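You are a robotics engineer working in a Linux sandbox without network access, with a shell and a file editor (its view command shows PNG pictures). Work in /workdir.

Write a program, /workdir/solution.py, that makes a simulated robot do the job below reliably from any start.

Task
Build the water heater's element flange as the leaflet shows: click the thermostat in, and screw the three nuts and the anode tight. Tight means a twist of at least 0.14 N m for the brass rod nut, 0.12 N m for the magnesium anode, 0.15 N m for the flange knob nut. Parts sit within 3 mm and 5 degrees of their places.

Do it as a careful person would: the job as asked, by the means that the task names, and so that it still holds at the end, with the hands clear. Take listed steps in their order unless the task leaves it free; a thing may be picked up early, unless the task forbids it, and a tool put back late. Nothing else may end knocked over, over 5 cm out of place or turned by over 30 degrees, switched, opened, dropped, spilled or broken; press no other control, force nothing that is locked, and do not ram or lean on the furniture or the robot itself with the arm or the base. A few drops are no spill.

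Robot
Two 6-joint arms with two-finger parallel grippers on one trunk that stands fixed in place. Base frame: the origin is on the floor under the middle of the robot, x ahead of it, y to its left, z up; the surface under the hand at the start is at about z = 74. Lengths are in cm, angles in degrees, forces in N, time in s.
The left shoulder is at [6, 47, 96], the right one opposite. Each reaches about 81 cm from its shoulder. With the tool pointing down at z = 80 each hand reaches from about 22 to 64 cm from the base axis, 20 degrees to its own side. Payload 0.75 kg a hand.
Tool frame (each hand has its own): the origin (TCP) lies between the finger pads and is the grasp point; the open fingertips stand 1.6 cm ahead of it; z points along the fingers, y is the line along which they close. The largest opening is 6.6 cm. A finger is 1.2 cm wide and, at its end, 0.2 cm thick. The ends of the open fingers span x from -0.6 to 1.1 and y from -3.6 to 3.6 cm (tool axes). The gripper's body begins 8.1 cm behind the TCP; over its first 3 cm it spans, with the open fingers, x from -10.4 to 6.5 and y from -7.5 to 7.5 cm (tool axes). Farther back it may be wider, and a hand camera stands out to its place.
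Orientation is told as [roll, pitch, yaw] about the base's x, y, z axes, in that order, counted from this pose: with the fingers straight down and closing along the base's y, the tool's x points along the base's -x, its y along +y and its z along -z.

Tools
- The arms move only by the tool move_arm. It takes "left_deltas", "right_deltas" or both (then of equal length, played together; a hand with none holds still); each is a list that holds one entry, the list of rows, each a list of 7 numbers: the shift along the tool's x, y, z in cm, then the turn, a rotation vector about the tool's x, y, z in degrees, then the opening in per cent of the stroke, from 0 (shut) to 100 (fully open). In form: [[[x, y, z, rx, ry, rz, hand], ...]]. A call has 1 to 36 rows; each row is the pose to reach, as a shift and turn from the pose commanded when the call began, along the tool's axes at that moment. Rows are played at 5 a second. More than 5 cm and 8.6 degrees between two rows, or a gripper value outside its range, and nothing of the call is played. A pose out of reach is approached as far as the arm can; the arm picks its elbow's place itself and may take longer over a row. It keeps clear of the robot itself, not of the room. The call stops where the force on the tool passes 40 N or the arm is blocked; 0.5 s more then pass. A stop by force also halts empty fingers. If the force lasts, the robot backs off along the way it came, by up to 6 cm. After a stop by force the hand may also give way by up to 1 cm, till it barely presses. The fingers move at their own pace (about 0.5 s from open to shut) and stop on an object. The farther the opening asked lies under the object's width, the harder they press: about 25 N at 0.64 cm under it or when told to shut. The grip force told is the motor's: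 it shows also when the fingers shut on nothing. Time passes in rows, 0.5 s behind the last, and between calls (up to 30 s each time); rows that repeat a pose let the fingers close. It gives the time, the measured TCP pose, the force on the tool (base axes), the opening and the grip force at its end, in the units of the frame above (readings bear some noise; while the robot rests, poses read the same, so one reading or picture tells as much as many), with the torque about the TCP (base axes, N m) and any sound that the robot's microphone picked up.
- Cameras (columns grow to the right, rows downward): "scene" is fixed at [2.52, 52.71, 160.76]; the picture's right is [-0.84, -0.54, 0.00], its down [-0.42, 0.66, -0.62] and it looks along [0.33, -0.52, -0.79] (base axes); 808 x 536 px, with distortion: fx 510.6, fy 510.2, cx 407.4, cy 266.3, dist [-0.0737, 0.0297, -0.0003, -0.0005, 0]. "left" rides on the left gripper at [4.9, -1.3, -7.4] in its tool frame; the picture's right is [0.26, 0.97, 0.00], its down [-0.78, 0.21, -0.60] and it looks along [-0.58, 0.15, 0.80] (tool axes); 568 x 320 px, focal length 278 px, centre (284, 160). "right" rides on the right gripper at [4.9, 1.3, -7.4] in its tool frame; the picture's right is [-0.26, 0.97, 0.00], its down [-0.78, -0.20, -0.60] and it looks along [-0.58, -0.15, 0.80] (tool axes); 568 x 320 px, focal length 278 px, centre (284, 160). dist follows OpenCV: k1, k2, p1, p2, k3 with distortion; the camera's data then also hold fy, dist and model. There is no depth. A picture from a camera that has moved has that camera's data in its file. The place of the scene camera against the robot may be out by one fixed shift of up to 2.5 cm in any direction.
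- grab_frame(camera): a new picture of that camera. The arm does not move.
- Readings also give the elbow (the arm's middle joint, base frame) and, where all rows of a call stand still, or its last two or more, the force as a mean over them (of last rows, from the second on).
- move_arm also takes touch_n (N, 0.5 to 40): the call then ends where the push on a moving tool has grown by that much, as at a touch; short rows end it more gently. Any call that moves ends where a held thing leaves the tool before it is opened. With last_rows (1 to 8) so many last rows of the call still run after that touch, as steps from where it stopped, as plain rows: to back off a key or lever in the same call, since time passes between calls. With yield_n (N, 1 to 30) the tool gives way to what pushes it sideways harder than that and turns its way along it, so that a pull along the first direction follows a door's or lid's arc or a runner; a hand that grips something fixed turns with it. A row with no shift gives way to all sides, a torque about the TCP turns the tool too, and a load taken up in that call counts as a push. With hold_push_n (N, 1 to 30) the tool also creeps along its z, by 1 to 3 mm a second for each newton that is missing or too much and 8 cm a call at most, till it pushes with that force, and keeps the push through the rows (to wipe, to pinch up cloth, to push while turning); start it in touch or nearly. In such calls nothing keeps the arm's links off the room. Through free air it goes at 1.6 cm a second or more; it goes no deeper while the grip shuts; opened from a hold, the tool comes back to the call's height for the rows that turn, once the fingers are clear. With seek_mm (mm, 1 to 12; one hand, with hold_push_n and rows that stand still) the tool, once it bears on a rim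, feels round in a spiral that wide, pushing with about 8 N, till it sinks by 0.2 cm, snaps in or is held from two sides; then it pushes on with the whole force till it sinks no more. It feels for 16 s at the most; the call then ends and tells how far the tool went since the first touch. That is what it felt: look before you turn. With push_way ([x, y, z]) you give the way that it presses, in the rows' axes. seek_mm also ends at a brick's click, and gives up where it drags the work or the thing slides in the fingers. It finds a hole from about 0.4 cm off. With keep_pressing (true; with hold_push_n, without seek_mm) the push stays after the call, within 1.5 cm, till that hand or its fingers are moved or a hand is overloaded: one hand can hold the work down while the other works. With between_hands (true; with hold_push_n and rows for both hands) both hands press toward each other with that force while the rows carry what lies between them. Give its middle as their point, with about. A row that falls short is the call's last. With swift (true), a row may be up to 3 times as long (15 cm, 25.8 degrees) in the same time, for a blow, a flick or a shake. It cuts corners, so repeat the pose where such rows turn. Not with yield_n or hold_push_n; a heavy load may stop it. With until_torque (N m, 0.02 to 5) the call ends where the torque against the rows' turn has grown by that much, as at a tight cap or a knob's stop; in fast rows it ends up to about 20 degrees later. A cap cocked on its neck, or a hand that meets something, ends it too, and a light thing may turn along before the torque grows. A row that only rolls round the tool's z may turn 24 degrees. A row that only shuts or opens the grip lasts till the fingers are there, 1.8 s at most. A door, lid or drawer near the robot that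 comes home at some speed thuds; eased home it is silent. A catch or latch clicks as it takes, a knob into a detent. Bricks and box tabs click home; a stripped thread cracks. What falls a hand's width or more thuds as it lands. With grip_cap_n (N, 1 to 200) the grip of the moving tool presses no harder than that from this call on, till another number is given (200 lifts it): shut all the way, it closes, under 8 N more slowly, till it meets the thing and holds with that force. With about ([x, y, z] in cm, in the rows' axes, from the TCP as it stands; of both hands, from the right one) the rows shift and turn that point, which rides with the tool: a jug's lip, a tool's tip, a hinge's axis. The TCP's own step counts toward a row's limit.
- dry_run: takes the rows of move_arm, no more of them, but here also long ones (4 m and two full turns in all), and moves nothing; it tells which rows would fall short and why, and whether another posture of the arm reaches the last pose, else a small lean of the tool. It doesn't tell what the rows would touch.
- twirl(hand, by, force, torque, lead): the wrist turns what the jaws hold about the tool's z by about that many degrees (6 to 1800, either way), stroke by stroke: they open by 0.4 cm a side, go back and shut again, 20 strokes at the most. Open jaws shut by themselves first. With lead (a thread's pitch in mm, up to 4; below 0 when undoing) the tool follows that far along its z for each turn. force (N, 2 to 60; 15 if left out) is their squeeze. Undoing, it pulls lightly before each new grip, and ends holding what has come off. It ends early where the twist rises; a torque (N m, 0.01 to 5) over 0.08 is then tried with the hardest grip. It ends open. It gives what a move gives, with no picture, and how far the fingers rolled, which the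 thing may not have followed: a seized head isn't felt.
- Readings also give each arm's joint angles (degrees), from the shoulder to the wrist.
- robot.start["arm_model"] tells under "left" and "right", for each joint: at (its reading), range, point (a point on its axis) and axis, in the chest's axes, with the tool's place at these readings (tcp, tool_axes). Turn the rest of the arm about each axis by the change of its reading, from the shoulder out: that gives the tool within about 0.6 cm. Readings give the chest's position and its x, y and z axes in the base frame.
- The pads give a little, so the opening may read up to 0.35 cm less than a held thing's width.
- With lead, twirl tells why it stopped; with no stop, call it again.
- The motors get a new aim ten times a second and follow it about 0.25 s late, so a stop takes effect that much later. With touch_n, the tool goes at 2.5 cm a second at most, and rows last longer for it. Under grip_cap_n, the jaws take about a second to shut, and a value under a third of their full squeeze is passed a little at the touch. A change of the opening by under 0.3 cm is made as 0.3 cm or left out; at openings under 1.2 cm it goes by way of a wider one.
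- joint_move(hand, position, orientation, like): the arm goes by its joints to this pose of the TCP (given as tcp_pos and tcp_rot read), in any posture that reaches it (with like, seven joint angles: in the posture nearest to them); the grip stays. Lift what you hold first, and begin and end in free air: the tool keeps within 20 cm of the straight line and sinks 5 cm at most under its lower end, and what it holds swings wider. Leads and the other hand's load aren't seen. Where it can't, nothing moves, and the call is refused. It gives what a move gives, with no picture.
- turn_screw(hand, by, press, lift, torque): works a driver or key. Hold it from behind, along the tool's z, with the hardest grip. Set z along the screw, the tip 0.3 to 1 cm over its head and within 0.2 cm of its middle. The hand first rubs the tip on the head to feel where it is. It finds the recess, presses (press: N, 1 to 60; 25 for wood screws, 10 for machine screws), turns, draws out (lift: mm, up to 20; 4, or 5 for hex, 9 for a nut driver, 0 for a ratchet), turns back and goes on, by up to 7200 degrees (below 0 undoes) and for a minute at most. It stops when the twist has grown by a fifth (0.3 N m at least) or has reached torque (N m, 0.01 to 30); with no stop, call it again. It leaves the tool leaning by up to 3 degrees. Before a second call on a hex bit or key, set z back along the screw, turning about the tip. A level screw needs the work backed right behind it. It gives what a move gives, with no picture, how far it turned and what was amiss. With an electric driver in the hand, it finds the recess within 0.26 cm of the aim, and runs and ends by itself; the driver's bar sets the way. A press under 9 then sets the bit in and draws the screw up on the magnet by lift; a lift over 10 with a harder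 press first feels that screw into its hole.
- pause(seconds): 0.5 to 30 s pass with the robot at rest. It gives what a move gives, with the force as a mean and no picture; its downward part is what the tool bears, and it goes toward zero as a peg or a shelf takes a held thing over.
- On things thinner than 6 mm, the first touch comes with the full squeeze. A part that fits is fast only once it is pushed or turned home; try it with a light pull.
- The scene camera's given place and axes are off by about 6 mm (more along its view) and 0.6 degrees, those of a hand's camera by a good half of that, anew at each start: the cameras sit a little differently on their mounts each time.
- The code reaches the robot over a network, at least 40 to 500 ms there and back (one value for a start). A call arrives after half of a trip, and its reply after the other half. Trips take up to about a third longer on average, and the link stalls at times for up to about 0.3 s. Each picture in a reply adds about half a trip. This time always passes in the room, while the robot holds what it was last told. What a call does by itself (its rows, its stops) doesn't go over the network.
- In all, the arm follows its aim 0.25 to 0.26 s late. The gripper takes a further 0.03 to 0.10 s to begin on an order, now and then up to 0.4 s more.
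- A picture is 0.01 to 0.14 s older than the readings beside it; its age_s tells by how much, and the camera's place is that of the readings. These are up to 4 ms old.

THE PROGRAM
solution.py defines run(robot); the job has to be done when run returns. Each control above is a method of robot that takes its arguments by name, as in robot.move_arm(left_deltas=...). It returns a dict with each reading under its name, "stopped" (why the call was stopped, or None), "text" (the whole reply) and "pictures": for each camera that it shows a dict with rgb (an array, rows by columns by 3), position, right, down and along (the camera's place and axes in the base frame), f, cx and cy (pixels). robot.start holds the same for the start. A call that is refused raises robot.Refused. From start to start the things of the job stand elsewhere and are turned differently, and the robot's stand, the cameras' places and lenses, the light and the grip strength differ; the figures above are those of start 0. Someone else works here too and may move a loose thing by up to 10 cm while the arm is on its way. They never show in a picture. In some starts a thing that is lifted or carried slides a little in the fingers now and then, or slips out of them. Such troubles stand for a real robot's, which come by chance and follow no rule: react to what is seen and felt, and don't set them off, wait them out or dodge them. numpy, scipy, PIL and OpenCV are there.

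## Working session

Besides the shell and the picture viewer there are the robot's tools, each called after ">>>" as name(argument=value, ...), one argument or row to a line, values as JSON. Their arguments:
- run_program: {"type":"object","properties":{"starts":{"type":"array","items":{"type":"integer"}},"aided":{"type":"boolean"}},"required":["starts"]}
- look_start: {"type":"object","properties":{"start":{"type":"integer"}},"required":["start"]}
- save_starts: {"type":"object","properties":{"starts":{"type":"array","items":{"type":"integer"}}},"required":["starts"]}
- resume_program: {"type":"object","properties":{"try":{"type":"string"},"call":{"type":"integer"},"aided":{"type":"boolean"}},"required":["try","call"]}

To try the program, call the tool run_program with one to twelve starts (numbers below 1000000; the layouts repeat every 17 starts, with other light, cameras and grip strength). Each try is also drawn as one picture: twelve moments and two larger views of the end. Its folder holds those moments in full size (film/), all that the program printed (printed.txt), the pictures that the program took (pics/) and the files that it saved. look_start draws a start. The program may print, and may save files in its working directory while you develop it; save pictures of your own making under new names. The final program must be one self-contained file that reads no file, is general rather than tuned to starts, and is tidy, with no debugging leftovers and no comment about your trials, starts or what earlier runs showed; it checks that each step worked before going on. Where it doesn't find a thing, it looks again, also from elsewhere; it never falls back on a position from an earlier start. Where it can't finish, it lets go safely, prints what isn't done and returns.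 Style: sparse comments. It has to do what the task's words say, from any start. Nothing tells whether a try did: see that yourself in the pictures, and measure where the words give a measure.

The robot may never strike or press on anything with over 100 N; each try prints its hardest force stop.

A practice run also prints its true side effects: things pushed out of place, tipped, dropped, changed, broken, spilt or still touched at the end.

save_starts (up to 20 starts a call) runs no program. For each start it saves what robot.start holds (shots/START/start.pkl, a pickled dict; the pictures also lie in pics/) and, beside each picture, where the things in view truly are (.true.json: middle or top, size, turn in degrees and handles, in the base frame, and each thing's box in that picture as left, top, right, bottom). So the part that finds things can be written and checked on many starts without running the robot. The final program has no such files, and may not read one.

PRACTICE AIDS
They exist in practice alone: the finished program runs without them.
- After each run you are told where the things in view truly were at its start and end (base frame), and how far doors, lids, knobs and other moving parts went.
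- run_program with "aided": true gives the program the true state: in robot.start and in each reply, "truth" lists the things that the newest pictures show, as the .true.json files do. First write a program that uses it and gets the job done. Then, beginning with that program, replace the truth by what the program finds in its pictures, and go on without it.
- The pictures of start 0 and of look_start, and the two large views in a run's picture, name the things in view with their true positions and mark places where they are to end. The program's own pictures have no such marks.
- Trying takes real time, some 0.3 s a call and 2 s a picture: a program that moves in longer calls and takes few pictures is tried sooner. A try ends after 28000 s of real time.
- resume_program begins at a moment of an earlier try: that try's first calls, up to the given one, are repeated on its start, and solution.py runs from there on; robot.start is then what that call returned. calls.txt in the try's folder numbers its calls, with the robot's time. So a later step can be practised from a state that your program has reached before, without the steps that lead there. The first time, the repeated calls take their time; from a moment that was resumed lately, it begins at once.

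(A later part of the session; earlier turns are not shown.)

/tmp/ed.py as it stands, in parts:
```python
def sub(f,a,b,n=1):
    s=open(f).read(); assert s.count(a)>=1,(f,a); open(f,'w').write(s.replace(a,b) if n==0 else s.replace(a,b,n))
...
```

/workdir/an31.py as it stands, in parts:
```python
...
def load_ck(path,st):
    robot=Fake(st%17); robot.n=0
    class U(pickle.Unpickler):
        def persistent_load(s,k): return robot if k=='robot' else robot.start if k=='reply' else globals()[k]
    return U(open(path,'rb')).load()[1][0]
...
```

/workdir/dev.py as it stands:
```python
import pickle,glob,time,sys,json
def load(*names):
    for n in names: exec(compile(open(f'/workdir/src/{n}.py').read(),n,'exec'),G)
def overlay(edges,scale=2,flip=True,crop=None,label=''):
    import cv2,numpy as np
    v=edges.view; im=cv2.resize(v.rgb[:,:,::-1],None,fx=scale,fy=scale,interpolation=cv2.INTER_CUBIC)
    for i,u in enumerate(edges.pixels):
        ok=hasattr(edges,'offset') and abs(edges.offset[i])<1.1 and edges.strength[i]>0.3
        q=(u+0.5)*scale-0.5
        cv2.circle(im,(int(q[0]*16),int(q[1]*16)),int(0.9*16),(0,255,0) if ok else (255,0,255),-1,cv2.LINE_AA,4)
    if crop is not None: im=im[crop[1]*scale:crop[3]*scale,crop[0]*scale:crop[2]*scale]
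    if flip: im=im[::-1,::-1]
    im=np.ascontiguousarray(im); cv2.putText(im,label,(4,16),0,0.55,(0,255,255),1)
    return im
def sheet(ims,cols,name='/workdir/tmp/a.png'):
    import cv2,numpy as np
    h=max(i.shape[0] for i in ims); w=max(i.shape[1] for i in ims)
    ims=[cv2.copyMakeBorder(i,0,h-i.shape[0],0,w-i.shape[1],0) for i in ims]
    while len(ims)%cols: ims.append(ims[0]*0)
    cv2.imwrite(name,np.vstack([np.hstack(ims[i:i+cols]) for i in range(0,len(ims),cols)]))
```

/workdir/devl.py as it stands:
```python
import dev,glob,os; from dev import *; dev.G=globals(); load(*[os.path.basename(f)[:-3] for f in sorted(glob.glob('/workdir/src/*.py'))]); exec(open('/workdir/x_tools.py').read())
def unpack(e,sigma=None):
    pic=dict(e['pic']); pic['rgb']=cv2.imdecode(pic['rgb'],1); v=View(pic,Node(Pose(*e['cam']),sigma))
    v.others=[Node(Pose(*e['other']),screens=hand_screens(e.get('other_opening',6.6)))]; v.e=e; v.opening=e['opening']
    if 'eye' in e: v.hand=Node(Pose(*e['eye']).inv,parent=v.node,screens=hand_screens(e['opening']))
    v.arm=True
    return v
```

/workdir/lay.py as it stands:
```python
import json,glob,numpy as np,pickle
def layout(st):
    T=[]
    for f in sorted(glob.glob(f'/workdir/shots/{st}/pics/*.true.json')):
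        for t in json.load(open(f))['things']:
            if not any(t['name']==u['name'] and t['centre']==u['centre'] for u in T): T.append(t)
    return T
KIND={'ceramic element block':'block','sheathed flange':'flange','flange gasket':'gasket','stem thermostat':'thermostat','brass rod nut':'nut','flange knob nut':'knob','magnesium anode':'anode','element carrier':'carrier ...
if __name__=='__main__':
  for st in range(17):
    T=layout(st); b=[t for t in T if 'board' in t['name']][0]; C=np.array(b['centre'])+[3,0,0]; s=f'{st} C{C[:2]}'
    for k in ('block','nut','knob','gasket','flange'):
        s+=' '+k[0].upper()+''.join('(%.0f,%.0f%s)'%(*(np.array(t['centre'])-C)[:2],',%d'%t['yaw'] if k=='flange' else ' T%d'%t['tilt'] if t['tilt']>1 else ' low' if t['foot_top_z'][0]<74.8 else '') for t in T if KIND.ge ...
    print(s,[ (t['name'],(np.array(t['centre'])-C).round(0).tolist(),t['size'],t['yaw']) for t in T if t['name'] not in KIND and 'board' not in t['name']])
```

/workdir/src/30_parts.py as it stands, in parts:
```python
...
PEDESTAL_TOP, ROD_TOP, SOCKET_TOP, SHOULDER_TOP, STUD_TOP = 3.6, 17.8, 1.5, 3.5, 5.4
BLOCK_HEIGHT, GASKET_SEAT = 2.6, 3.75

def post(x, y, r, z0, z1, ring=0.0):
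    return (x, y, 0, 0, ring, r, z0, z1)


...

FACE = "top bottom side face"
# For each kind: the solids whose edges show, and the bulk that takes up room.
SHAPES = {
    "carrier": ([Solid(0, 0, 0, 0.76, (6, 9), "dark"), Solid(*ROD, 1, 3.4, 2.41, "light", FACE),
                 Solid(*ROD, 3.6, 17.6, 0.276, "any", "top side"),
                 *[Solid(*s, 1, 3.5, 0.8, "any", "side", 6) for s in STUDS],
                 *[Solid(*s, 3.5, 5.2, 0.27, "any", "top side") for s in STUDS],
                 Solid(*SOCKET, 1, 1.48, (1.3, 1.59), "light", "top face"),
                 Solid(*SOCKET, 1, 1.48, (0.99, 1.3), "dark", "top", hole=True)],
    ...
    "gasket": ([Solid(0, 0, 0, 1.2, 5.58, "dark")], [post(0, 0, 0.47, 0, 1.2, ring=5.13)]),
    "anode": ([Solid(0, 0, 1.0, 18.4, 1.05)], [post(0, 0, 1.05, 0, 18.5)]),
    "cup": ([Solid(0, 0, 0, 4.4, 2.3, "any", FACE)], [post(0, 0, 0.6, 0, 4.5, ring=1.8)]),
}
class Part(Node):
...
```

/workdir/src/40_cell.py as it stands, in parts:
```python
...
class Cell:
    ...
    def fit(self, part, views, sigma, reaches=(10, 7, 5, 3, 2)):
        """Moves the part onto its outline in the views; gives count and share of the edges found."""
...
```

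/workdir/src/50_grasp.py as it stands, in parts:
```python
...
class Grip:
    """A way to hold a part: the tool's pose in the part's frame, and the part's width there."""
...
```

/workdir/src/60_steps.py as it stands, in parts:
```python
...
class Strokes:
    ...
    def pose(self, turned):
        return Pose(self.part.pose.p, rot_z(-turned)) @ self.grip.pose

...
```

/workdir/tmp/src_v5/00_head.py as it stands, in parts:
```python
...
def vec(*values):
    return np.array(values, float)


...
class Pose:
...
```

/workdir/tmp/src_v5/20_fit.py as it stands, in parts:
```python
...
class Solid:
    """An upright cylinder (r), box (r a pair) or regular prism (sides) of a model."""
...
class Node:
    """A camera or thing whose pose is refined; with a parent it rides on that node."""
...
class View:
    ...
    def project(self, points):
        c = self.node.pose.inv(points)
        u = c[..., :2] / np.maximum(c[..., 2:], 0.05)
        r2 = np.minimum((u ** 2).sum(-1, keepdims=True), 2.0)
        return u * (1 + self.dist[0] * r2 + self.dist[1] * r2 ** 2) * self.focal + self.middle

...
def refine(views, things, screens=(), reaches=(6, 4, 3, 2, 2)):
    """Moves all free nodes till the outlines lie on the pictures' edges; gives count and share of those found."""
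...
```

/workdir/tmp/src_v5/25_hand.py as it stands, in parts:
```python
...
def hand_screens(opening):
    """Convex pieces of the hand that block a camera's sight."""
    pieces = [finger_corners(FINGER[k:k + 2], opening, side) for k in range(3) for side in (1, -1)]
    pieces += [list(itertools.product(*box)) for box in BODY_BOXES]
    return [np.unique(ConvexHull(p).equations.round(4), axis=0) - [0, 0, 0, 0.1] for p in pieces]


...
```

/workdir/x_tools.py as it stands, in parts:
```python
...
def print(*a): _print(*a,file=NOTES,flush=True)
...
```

View /workdir/tmp/m.jpg

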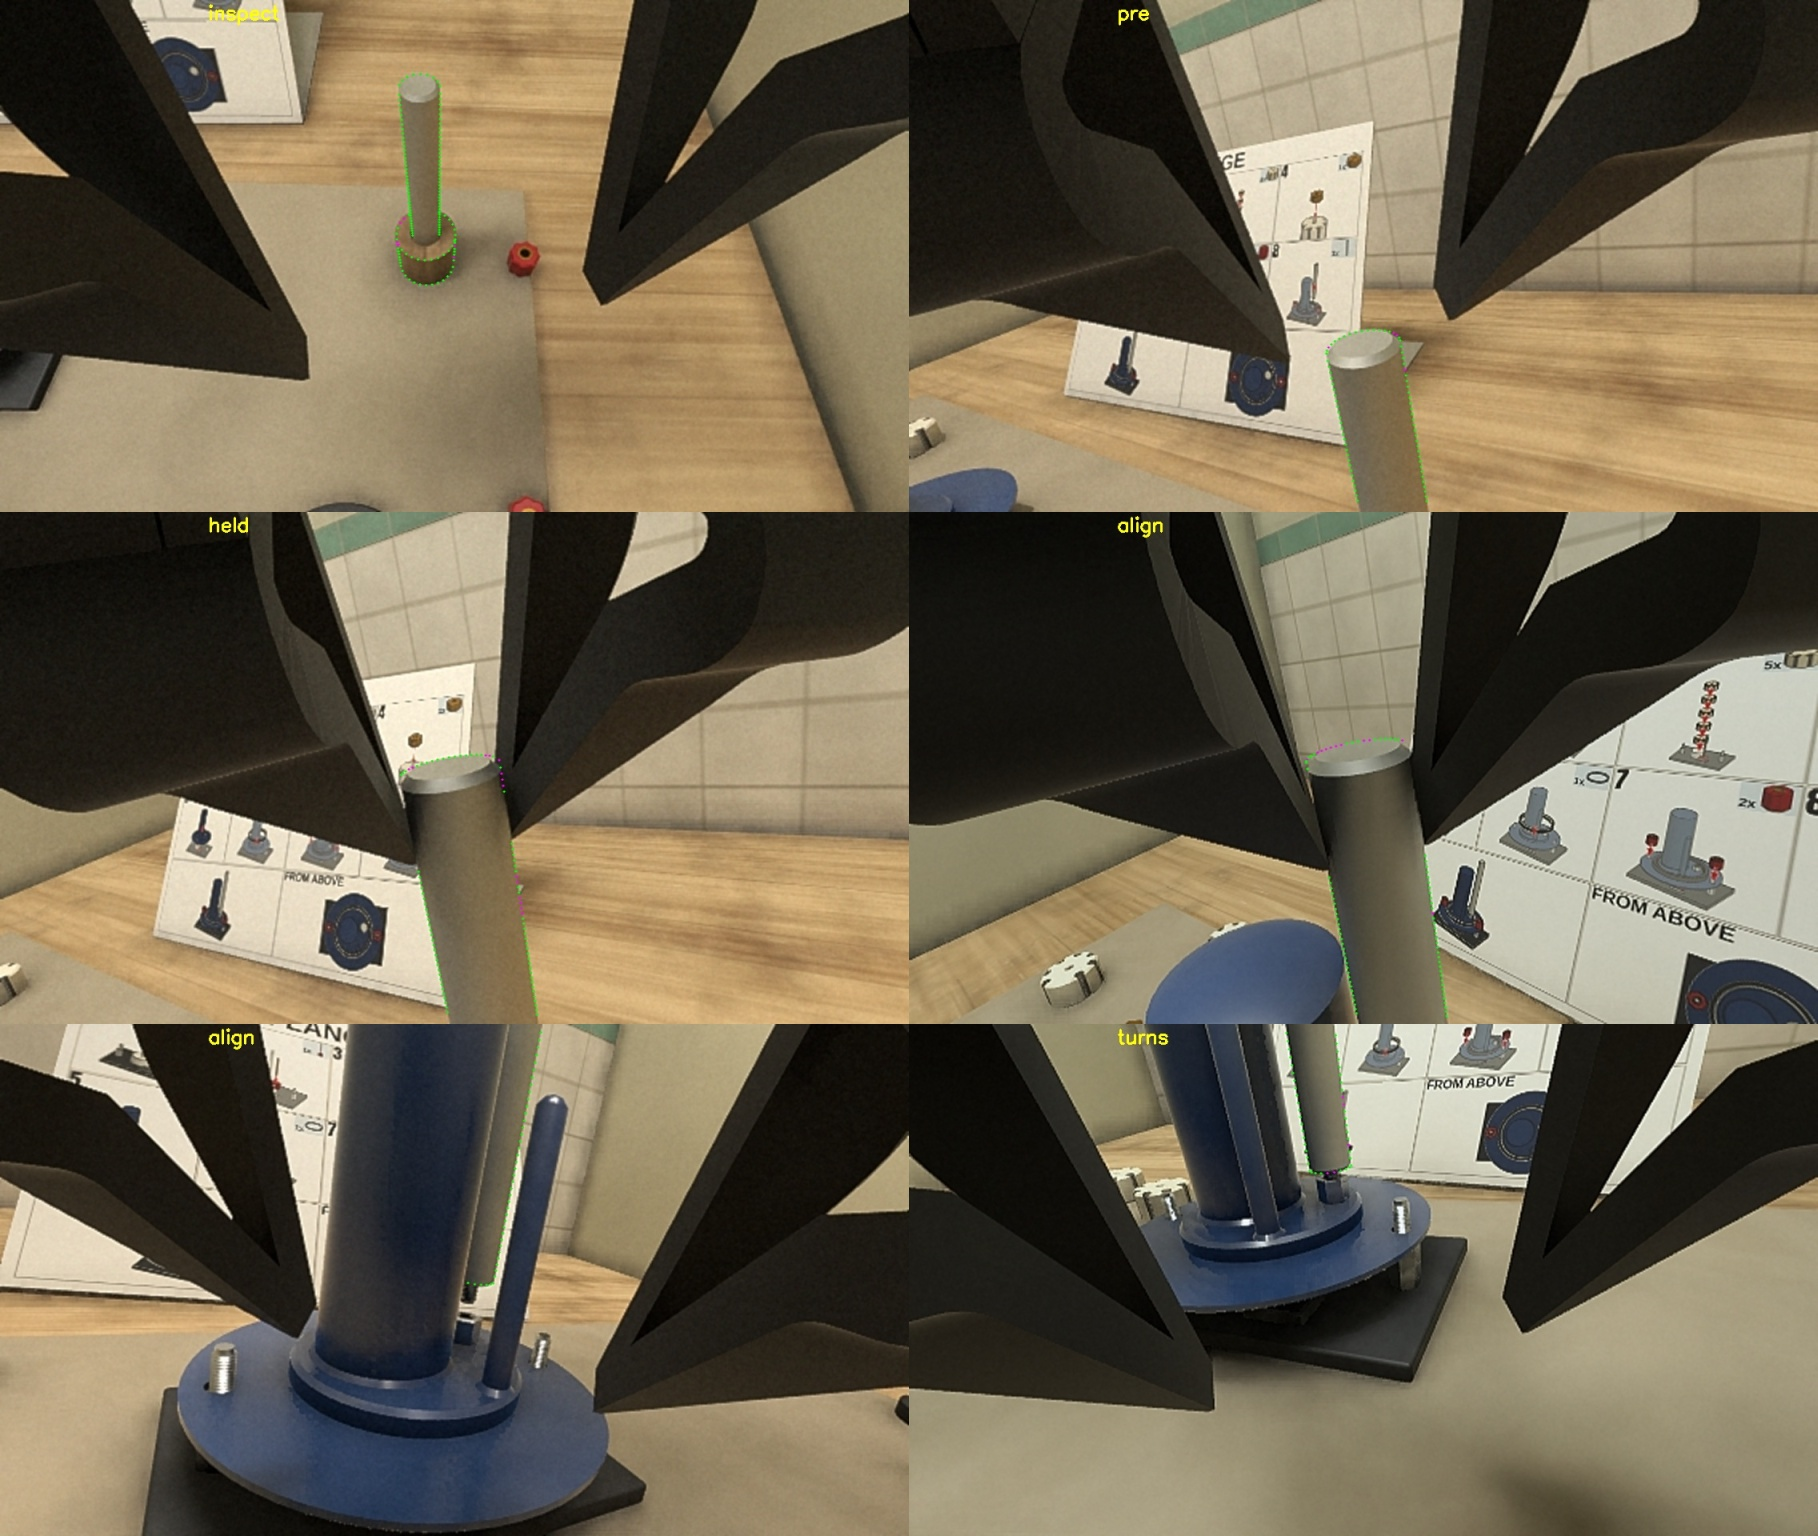

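```bash
cd /workdir; grep -H -B1 '^Attempt' runs/02[6-9]*/notes.txt | grep -v '^--' | sed -e 's/runs\///' -e 's/\/notes.txt//' | awk '{ if ($0 ~ /Attempt/) print prev " ==> " substr($0, index($0,"Attempt"), 95); else prev=substr($0,1,48)}' | head -70; cat off.py t10.py ed.py
```

```text
027_start37- 113 #45/4 shut 5.01 [-0.12 -0.03 -0 ==> Attempt 1: the right arm stopped: stopped in row 4 (right hand): the held thing left the tool; 
027_start37- 178 #80/16 align 0.34 err [ 0.   -1 ==> Attempt 2: the right arm stopped: stopped in row 2 (right hand): the force on the tool passed i
027_start37-While backing off: no free way for t ==> Attempt 3: no free way for the right arm
027_start37- 194 #89/17 TROUBLE no free way for  ==> Attempt 4: no free way for the right arm
027_start37-While backing off: no free way for t ==> Attempt 5: no free way for the right arm
027_start37- 206 #99/19 TROUBLE no free way for  ==> Attempt 6: no free way for the right arm
027_start40- 768 #317/66 twist 69.46 [0.12 0.01  ==> Attempt 1: the knob does not get tight
027_start40-1112 #469/99 twist 69.66 [-0.06 -0.0 ==> Attempt 2: the knob does not get tight
027_start40-1467 #621/132 twist 69.71 [ 0.04  0. ==> Attempt 3: the knob does not get tight
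027_start42- 114 #46/4 held 0.60 err [-0.08 -0.1 ==> Attempt 1: no free way for the right arm
027_start46- 126 #51/7 over 0.60 err [-0.13  0.0 ==> Attempt 1: the right arm stopped: stopped in row 5 (right hand): the force on the tool passed i
027_start46- 140 #60/10 over 0.59 err [-0.13 -0. ==> Attempt 2: the right arm stopped: stopped in row 3 (right hand): the force on the tool passed i
027_start46-While backing off: no free way for t ==> Attempt 3: the right arm stopped: stopped in row 8 (right hand): the force on the tool passed i
027_start46- 171 #75/11 TROUBLE the right arm st ==> Attempt 4: the right arm stopped: stopped in row 4 (right hand): the force on the tool passed i
027_start46-While backing off: the right arm sto ==> Attempt 5: the right arm stopped: stopped in row 3 (right hand): the force on the tool passed i
027_start46- 201 #95/13 TROUBLE the right arm st ==> Attempt 6: the right arm stopped: stopped in row 3 (right hand): the force on the tool passed i
027_start48- 421 #166/39 turns 0.21 err [-0.11   ==> Attempt 1: the knob does not show on its thread
027_start48- 452 #179/42 turns 0.23 err [-0.14   ==> Attempt 2: the knob does not show on its thread
028_start51- 438 #221/70 shut 4.52 [ 0.12 -0.01  ==> Attempt 1: the left arm stopped: stopped in row 5 (left hand): the held thing left the tool; th
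028_start51- 634 #353/125 pull [-0.   -0.01  1.2 ==> Attempt 1: the nut does not go on
028_start51- 732 #437/164 pull [-0.06 -0.11  1.3 ==> Attempt 2: the nut does not go on
028_start51- 881 #545/212 pull [ 0.01 -0.02  1.3 ==> Attempt 3: the nut does not go on
028_start51- 974 #625/249 pull [ 0.04 -0.06  1.3 ==> Attempt 4: the nut does not go on
028_start51-1072 #684/268 turns 0.15 err [-0.02  ==> Attempt 1: the nut does not show on its thread
028_start51-1084 #693/270 turns 0.22 err [ 0.    ==> Attempt 2: the nut does not show on its thread
028_start51-1096 #702/272 turns 0.24 err [-0.11  ==> Attempt 3: the nut does not show on its thread
028_start53- 145 #76/15 shut 4.41 [ 0.11 -0.1    ==> Attempt 1: the left arm stopped: stopped in row 5 (left hand): the held thing left the tool; th
028_start53-1020 #627/233 pull [ 0.1  -0.1   1.4 ==> Attempt 1: the knob does not go on
028_start53-1143 #728/278 pull [ 0.12 -0.07  1.2 ==> Attempt 2: the knob does not go on
028_start53-1720 #1068/398 pull [-0.   -0.08  0. ==> Attempt 1: the anode does not go on
028_start53-1827 #1165/441 pull [-0.02 -0.03  0. ==> Attempt 2: the anode does not go on
028_start53-1851 #1181/443 inspect anode right ==> Attempt 3: no anode was found
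028_start53-1925 #1222/444 inspect anode left ==> Attempt 4: no anode was found
028_start54- 514 #350/129 pull [-0.09  0.1   0.8 ==> Attempt 1: the nut does not go on
028_start54- 619 #455/174 pull [-0.13  0.09  0.9 ==> Attempt 2: the nut does not go on
028_start54- 735 #558/218 pull [-0.01  0.02  1.3 ==> Attempt 3: the nut does not go on
028_start54- 822 #648/257 pull [-0.05 -0.06  1.2 ==> Attempt 4: the nut does not go on
028_start54- 969 #774/309 pull [-0.05 -0.02  1.1 ==> Attempt 5: the nut does not go on
028_start54-1046 #859/348 pull [-0.05  0.05  1.2 ==> Attempt 6: the nut does not go on
028_start59- 506 #329/118 pull [-0.04 -0.06  0.8 ==> Attempt 1: the nut does not go on
028_start59- 597 #418/157 pull [ 0.12 -0.06  1.0 ==> Attempt 2: the nut does not go on
028_start59- 739 #527/201 pull [ 0.03 -0.01  1.2 ==> Attempt 3: the nut does not go on
028_start59- 851 #634/248 pull [-0.08  0.07  1.1 ==> Attempt 4: the nut does not go on
028_start59- 992 #742/292 pull [ 0.04 -0.03  1.3 ==> Attempt 5: the nut does not go on
028_start59-1091 #837/333 pull [ 0.01 -0.11  1.2 ==> Attempt 6: the nut does not go on
028_start61- 184 #100/26 seen 0.65 err [-0.04 -0 ==> Attempt 1: no grip for the block
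028_start61- 343 #194/65 seen 0.54 err [-0.04 -0 ==> Attempt 1: no grip for the block
028_start61- 350 #200/68 seen 0.63 err [ 0.01 -0 ==> Attempt 2: no grip for the block
028_start61- 354 #203/71 seen 0.60 err [ 0.   -0 ==> Attempt 3: no grip for the block
028_start61- 357 #206/74 seen 0.56 err [-0.01 -0 ==> Attempt 4: no grip for the block
028_start61- 361 #209/77 seen 0.53 err [-0.01 -0 ==> Attempt 5: no grip for the block
028_start61- 368 #215/80 seen 0.63 err [-0.01 -0 ==> Attempt 6: no grip for the block
028_start62- 447 #242/81 pre 0.13 err [-0.6   9. ==> Attempt 1: the block is not where it was
028_start62- 717 #402/147 pull [-0.03 -0.01  1.1 ==> Attempt 1: the nut does not go on
028_start62-1336 #728/272 pull [-0.06  0.05  1.2 ==> Attempt 1: the knob does not go on
028_start62-1482 #826/315 pull [ 0.01 -0.01  1.1 ==> Attempt 2: the knob does not go on
028_start62-1698 #960/369 pull [ 0.01 -0.08  1.1 ==> Attempt 3: the knob does not go on
028_start62-1848 #1067/414 pull [-0.19  0.19  1. ==> Attempt 4: the knob does not go on
028_start64- 540 #350/128 pull [-0.14 -0.01  1.1 ==> Attempt 1: the nut does not go on
028_start64- 638 #441/167 pull [-0.09  0.01  1.1 ==> Attempt 2: the nut does not go on
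028_start64- 800 #560/215 pull [-0.08  0.07  1.1 ==> Attempt 3: the nut does not go on
028_start64- 881 #641/252 pull [-0.05  0.07  1.2 ==> Attempt 4: the nut does not go on
028_start64-1452 #1007/401 pull [-0.09  0.18  0. ==> Attempt 1: the knob does not go on
028_start64-1569 #1108/446 pull [-0.08  0.08  1. ==> Attempt 2: the knob does not go on
028_start66- 634 #372/122 turns 0.17 err [ 0.03  ==> Attempt 1: the nut does not show on its thread
028_start66- 644 #381/124 turns 0.21 err [-0.02  ==> Attempt 2: the nut does not show on its thread
028_start66- 655 #390/126 turns 0.17 err [-0.01  ==> Attempt 3: the nut does not show on its thread
029_start68- 570 #212/71 twist 2.54 [-0.07 -0.04 ==> Attempt 1: the anode does not get tight
029_start73- 837 #328/101 twist 9.95 [-0.25 -0.0 ==> Attempt 1: the anode does not get tight
029_start75- 194 #119/35 pre 0.00 err [ 0.15 -8. ==> Attempt 1: the knob is not where it was
from devl import *
import lay,sys,time
class Fake:
    class Refused(Exception): pass
    def __init__(s,st): s.start=pickle.load(open(f'/workdir/shots/{st}/start.pkl','rb')); s.t=0; s.truth=[]
def cell_of(st):
    r=Fake(st); cell=Cell(r); truth_parts(cell,lay.layout(st))
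    for a in cell.arms: a.aim=a.q=REST
    return cell
def why(cell,arm,part,tool,opening):
    q=arm.solve(tool); hand=hand_balls(opening,arm.sign); balls=cell.arm_balls(arm,q,hand); out=[]
    for name,g in [('room',bulk_gap(cell.room,balls))]+[(p.kind,p.gap(balls)) for p in cell.parts if p is not part]:
        if g.min()<1.2: k=g.argmin(); out.append((name,round(g.min(),2),hand[k,:3].round(1).tolist() if k<len(hand) else 'arm'))
    return q.round(0),round(arm.slack(q)),out
from off import *
import sys
rng=np.random.default_rng(int(sys.argv[1]))
for st in map(int,sys.argv[2:]) if sys.argv[2:] else range(17):
    cell=cell_of(st); t0=time.time(); out=f'{st}'
    cell.errors[:6]=rng.normal(0,1,6)*cell.arms[0].spread[:6]; cell.errors[18:24]=rng.normal(0,1,6)*cell.arms[0].spread[:6]; cell.calibrate(cell.errors)
    cell.leaflet_span=[-22,30]; cell.furnish()
    for p in cell.parts:
        if p.kind in('cup','tray'): p.seated=True
    jobs=[('thermostat',Pose([*SOCKET,1.0]),1.5)]+[('block',Pose([*ROD,3.6+2.6*n]),ROD_TOP) for n in range(5)]+[('nut',Pose([*ROD,17.3]),ROD_TOP),('flange',None,0),('gasket',Pose([0,0,4.45]),19.1)]+[('knob',Pose([*s,4.7]),5.4) for s in STUDS]+[('anode',Pose([*BOSS,5.5]),5.9)]
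    for kind,goal,entry in jobs:
        if kind=='flange': seat(cell.loose(kind)[0],Pose([0,0,3.5])); continue
        part=min(cell.loose(kind),key=lambda p:np.linalg.norm(p.middle-goal.p))
        for k in range(3):
            start,end=Access(cell,part,part.pose),Access(cell,part,goal,entry+3.2-goal.p[2]); plan=Plan(start,end,0.1)
            move=plan.score<0.4 and k<2 and kind!='anode' and stopover(cell,start,end,plan.score+0.15*bool(plan.arm))
            if not move: break
            out+=' (%.2f)'%move.score; part.put(move.goal)
        out+=' %s%.2f'%(kind[0],plan.score)
        seat(part,at_height(goal,3.75) if kind=='gasket' else goal)
        if kind in THREADS:
            try: S=Strokes(cell,part); out+='/%s%d'%(S.arm.side[0],S.swing)
            except Trouble: out+='/NONE'
    print(out,'%.0fs'%(time.time()-t0))
def sub(f,a,b,n=1):
    s=open(f).read(); assert s.count(a)>=1,(f,a); open(f,'w').write(s.replace(a,b) if n==0 else s.replace(a,b,n))
def between(f,a,b,new):
    s=open(f).read(); i=s.index(a); j=s.index(b,i) if b else len(s); open(f,'w').write(s[:i]+new+s[j:])
H,A,FIT,HAND,P,C,FIND,G,F=['/workdir/src/'+n+'.py' for n in '00_head 10_arm 20_fit 25_hand 30_parts 40_cell 45_find 50_grasp 60_steps'.split()]
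```

```bash
cd /workdir; cat an31.py | head -30; cat devl.py; ls runs/029_start68/pics | tail -12; ls runs/029_start68/pics | wc -l; sed -n '88,110p' runs/029_start68/calls.txt | cut -c1-120
```

```text
from off import *
import io
def load_ck(path,st):
    robot=Fake(st%17); robot.n=0
    class U(pickle.Unpickler):
        def persistent_load(s,k): return robot if k=='robot' else robot.start if k=='reply' else globals()[k]
    return U(open(path,'rb')).load()[1][0]
def tool_sigma(cell,arm,q):
    class V: pass
    v=V(); v.arm=arm; v.q=np.array(q,float); eye=arm.eye; pose,J=cell.camera_model(v)
    S=J@cell.doubt@J.T; return np.sqrt(np.diag(S))
if __name__=='__main__':
  for st,q in ((37,[15.6,31.6,101.7,92.8,46.1,-123.7]),(46,[15.5,29.9,101.7,78.5,52.4,-119.5]),(43,[57.2,18.2,114.7,-79,60.2,120.2])):
    cell=load_ck(f'runs/027_start{st}/ck_finding_the_carrier.pkl',st); a=cell.arms[1]
    print(st,tool_sigma(cell,a,q),tool_sigma(cell,a,[40,33,60,42,51,-49]),'\n',cell.errors[18:],'\n',np.sqrt(np.diag(cell.doubt))[18:])
    L=pickle.load(open(f'runs/027_start{st}/log.pkl','rb'))
    for (n,k,kw,r),(n2,k2,kw2,r2) in zip(L,L[1:36]):
        if k2=='grab_frame' and kw2['camera']=='right': print('   ',np.array(r['right_joint angles'])[[0,1,3,4,5,6]])
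import dev,glob,os; from dev import *; dev.G=globals(); load(*[os.path.basename(f)[:-3] for f in sorted(glob.glob('/workdir/src/*.py'))]); exec(open('/workdir/x_tools.py').read())
def unpack(e,sigma=None):
    pic=dict(e['pic']); pic['rgb']=cv2.imdecode(pic['rgb'],1); v=View(pic,Node(Pose(*e['cam']),sigma))
    v.others=[Node(Pose(*e['other']),screens=hand_screens(e.get('other_opening',6.6)))]; v.e=e; v.opening=e['opening']
    if 'eye' in e: v.hand=Node(Pose(*e['eye']).inv,parent=v.node,screens=hand_screens(e['opening']))
    v.arm=True
    return v
368_right.json
368_right.png
369_left.json
369_left.png
373_right.json
373_right.png
374_left.json
374_left.png
382_right.json
382_right.png
383_left.json
383_left.png
250
88 167.4 s move_arm
89 169.1 s move_arm
90 170.9 s move_arm
91 173.5 s move_arm
92 173.9 s grab_frame
93 178.0 s move_arm
94 180.5 s move_arm
95 180.8 s grab_frame
96 181.3 s grab_frame
97 183.2 s move_arm
98 185.5 s move_arm
99 187.8 s move_arm
100 190.0 s move_arm
101 190.4 s grab_frame
102 190.9 s grab_frame
103 193.2 s move_arm
104 194.7 s move_arm
105 195.0 s grab_frame
106 195.5 s grab_frame
107 197.0 s move_arm
108 198.5 s move_arm
109 200.7 s move_arm
110 205.0 s move_arm
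```

```bash
cd /workdir; cat > an38.py <<'E'
from an31 import *
import json
ims=[]
for st,n,hd in ((68,102,-10),(73,100,-10),(80,98,40)):
    cell=load_ck(f'runs/029_start{st}/ck_flange.pkl',st); a=cell.arms[1]
    fs=sorted(glob.glob(f'runs/029_start{st}/pics/*_right.png'))
    L=pickle.load(open(f'runs/029_start{st}/log.pkl','rb'))
    grabs=[x for x in L if x[1]=='grab_frame' and x[2]['camera']=='right']; k=[x[0] for x in grabs].index(n)
    f=fs[k+1]; print(f,len(fs),len(grabs))
    pic=json.load(open(f[:-3]+'json')); pic['rgb']=cv2.imread(f)[:,:,::-1]
    for new in (0,1):
        if new: SHAPES['anode']=([Solid(0,0,1.15,18.33,1.05,'any','top bottom side face'),Solid(0,0,18.33,18.5,0.88,'any','top face')],SHAPES['anode'][1])
        else: SHAPES['anode']=([Solid(0,0,1.0,18.4,1.05)],SHAPES['anode'][1])
        tool=Grip(0,40,vec(0,0,17.2),2.1,0).pose
        v=View(pic,Node(tool@a.eye)); v.screens=[Node(tool,screens=hand_screens(2.0))]
        p=Part('anode',Pose()); cell.parts=[p]
        print(st,new,cell.fit(p,[v],[.3,.3,.3,.5,.5,.1]),p.pose.p, [(j,r,round(float(np.median(e.offset[(e.solid==j)&(e.rim==r)])),2),round(float(np.mean(e.strength[(e.solid==j)&(e.rim==r)])),2)) for e in refine.found for j in (0,1) for r in (0,2) if ((e.solid==j)&(e.rim==r)).any()])
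        e=refine.found[0]; im=cv2.resize(v.rgb[:,:,::-1],None,fx=6,fy=6,interpolation=cv2.INTER_CUBIC)
        for u,o,s in zip(e.pixels,e.offset,e.strength): cv2.circle(im,tuple(int(x) for x in (u+0.5)*6-0.5),2,(0,255,0) if abs(o)<1.1 and s>0.3 else (255,0,255),-1)
        c=(v.project(p.pose([0,0,18]))*6).astype(int)
        if new: ims.append(im[c[1]-200:c[1]+200,c[0]-280:c[0]+280][::-1,::-1])
cv2.imwrite('tmp/m.jpg',np.hstack(ims))
E
python an38.py
```

```text
runs/029_start68/pics/127_right.png 64 63
68 0 (np.float64(66.54169515892863), np.float64(0.8114840873040077)) [ 0.27  0.04 -0.21] [(0, 0, -0.02, 0.55), (0, 2, -0.02, 0.95)]
68 1 (np.float64(77.47714479081333), np.float64(0.6005980216342118)) [ 0.27  0.04 -0.15] [(0, 0, 0.25, 0.27), (0, 2, -0.01, 0.95), (1, 0, 0.19, 0.64)]
runs/029_start73/pics/124_right.png 65 64
73 0 (np.float64(68.77064735814929), np.float64(0.7316026314696733)) [-0.09  0.   -0.02] [(0, 0, 0.1, 0.64), (0, 2, 0.01, 0.91)]
73 1 (np.float64(93.69828076660633), np.float64(0.6692734340471881)) [-0.05  0.01 -0.19] [(0, 0, 0.18, 0.93), (0, 2, -0.03, 0.91), (1, 0, -0.5, 0.75)]
runs/029_start80/pics/118_right.png 66 65
80 0 (np.float64(71.5903231240809), np.float64(0.7615991821710734)) [-0.05  0.04 -0.11] [(0, 0, -0.02, 0.55), (0, 2, 0.01, 0.93)]
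80 1 (np.float64(88.04408392310143), np.float64(0.620028760021841)) [-0.05  0.04  0.07] [(0, 0, 0.07, 0.77), (0, 2, 0.0, 0.94), (1, 0, 0.21, 0.26)]
```

View /workdir/tmp/m.jpg

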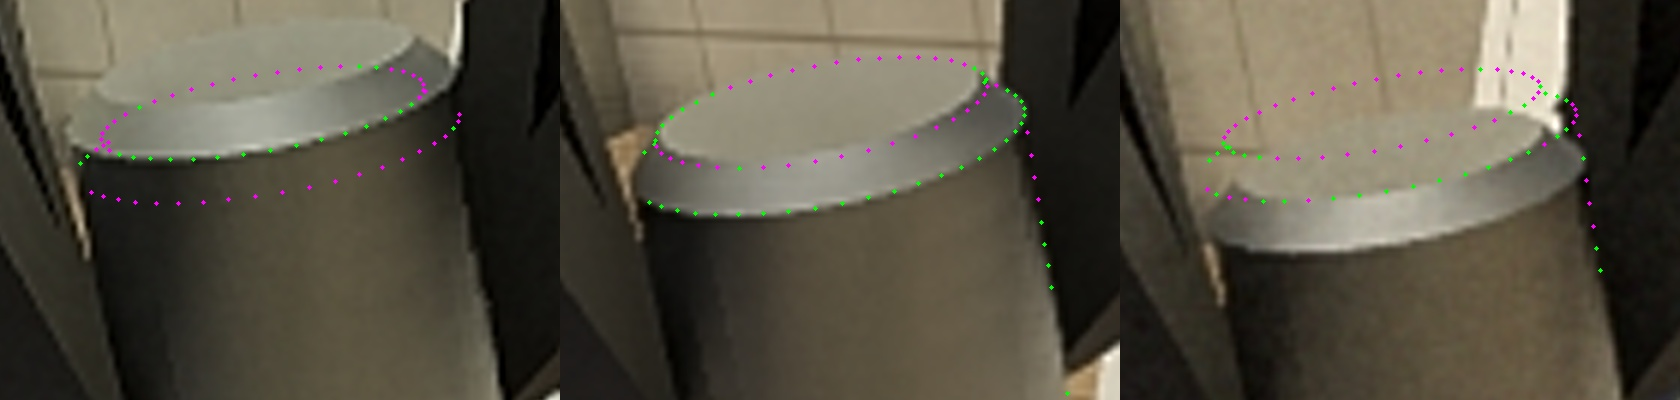

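```bash
cd /workdir; mkdir -p tmp/src_v6; cp src/* tmp/src_v6/; python - <<'E'
from ed import *
sub(P,'''    "anode": ([Solid(0, 0, 1.0, 18.4, 1.05)], [post(0, 0, 1.05, 0, 18.5)]),''',
'''    "anode": ([Solid(0, 0, 1.0, 18.3, 1.05, "any", "bottom side"), Solid(0, 0, 18.2, 18.33, 1.05, "light", "top face"),
               Solid(0, 0, 18.2, 18.5, 0.9, "any", ""), Solid(0, 0, 0.05, 1.0, 0.33, "dark", "bottom side")],
              [post(0, 0, 1.05, 0, 18.5)]),''')
sub(P,'BLOCK_HEIGHT, GASKET_SEAT = 2.6, 3.75','BLOCK_HEIGHT, GASKET_SEAT, CUP_TOP = 2.6, 3.75, 4.5')
sub(P,'post(0, 0, 0.6, 0, 4.5, ring=1.8)','post(0, 0, 0.6, 0, CUP_TOP, ring=1.8)')
E
sed -i -e '/if new: SHAPES/d' -e '/else: SHAPES/d' -e 's/for new in (0,1):/for new in (1,):/' an38.py; python an38.py | cut -c1-200
```

```text
runs/029_start68/pics/127_right.png 64 63
68 1 (np.float64(79.93807563185692), np.float64(0.8882008403539657)) [0.28 0.05 0.08] [(0, 2, -0.03, 0.95), (1, 0, -0.01, 0.85)]
runs/029_start73/pics/124_right.png 65 64
73 1 (np.float64(68.22202286869287), np.float64(0.6961430904968661)) [-0.09  0.    0.09] [(0, 2, 0.01, 0.9), (1, 0, -0.85, 0.6)]
runs/029_start80/pics/118_right.png 66 65
80 1 (np.float64(77.53855846635997), np.float64(0.7601819457486272)) [-0.05  0.04  0.1 ] [(0, 2, -0.0, 0.94), (1, 0, -0.16, 0.59)]
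```

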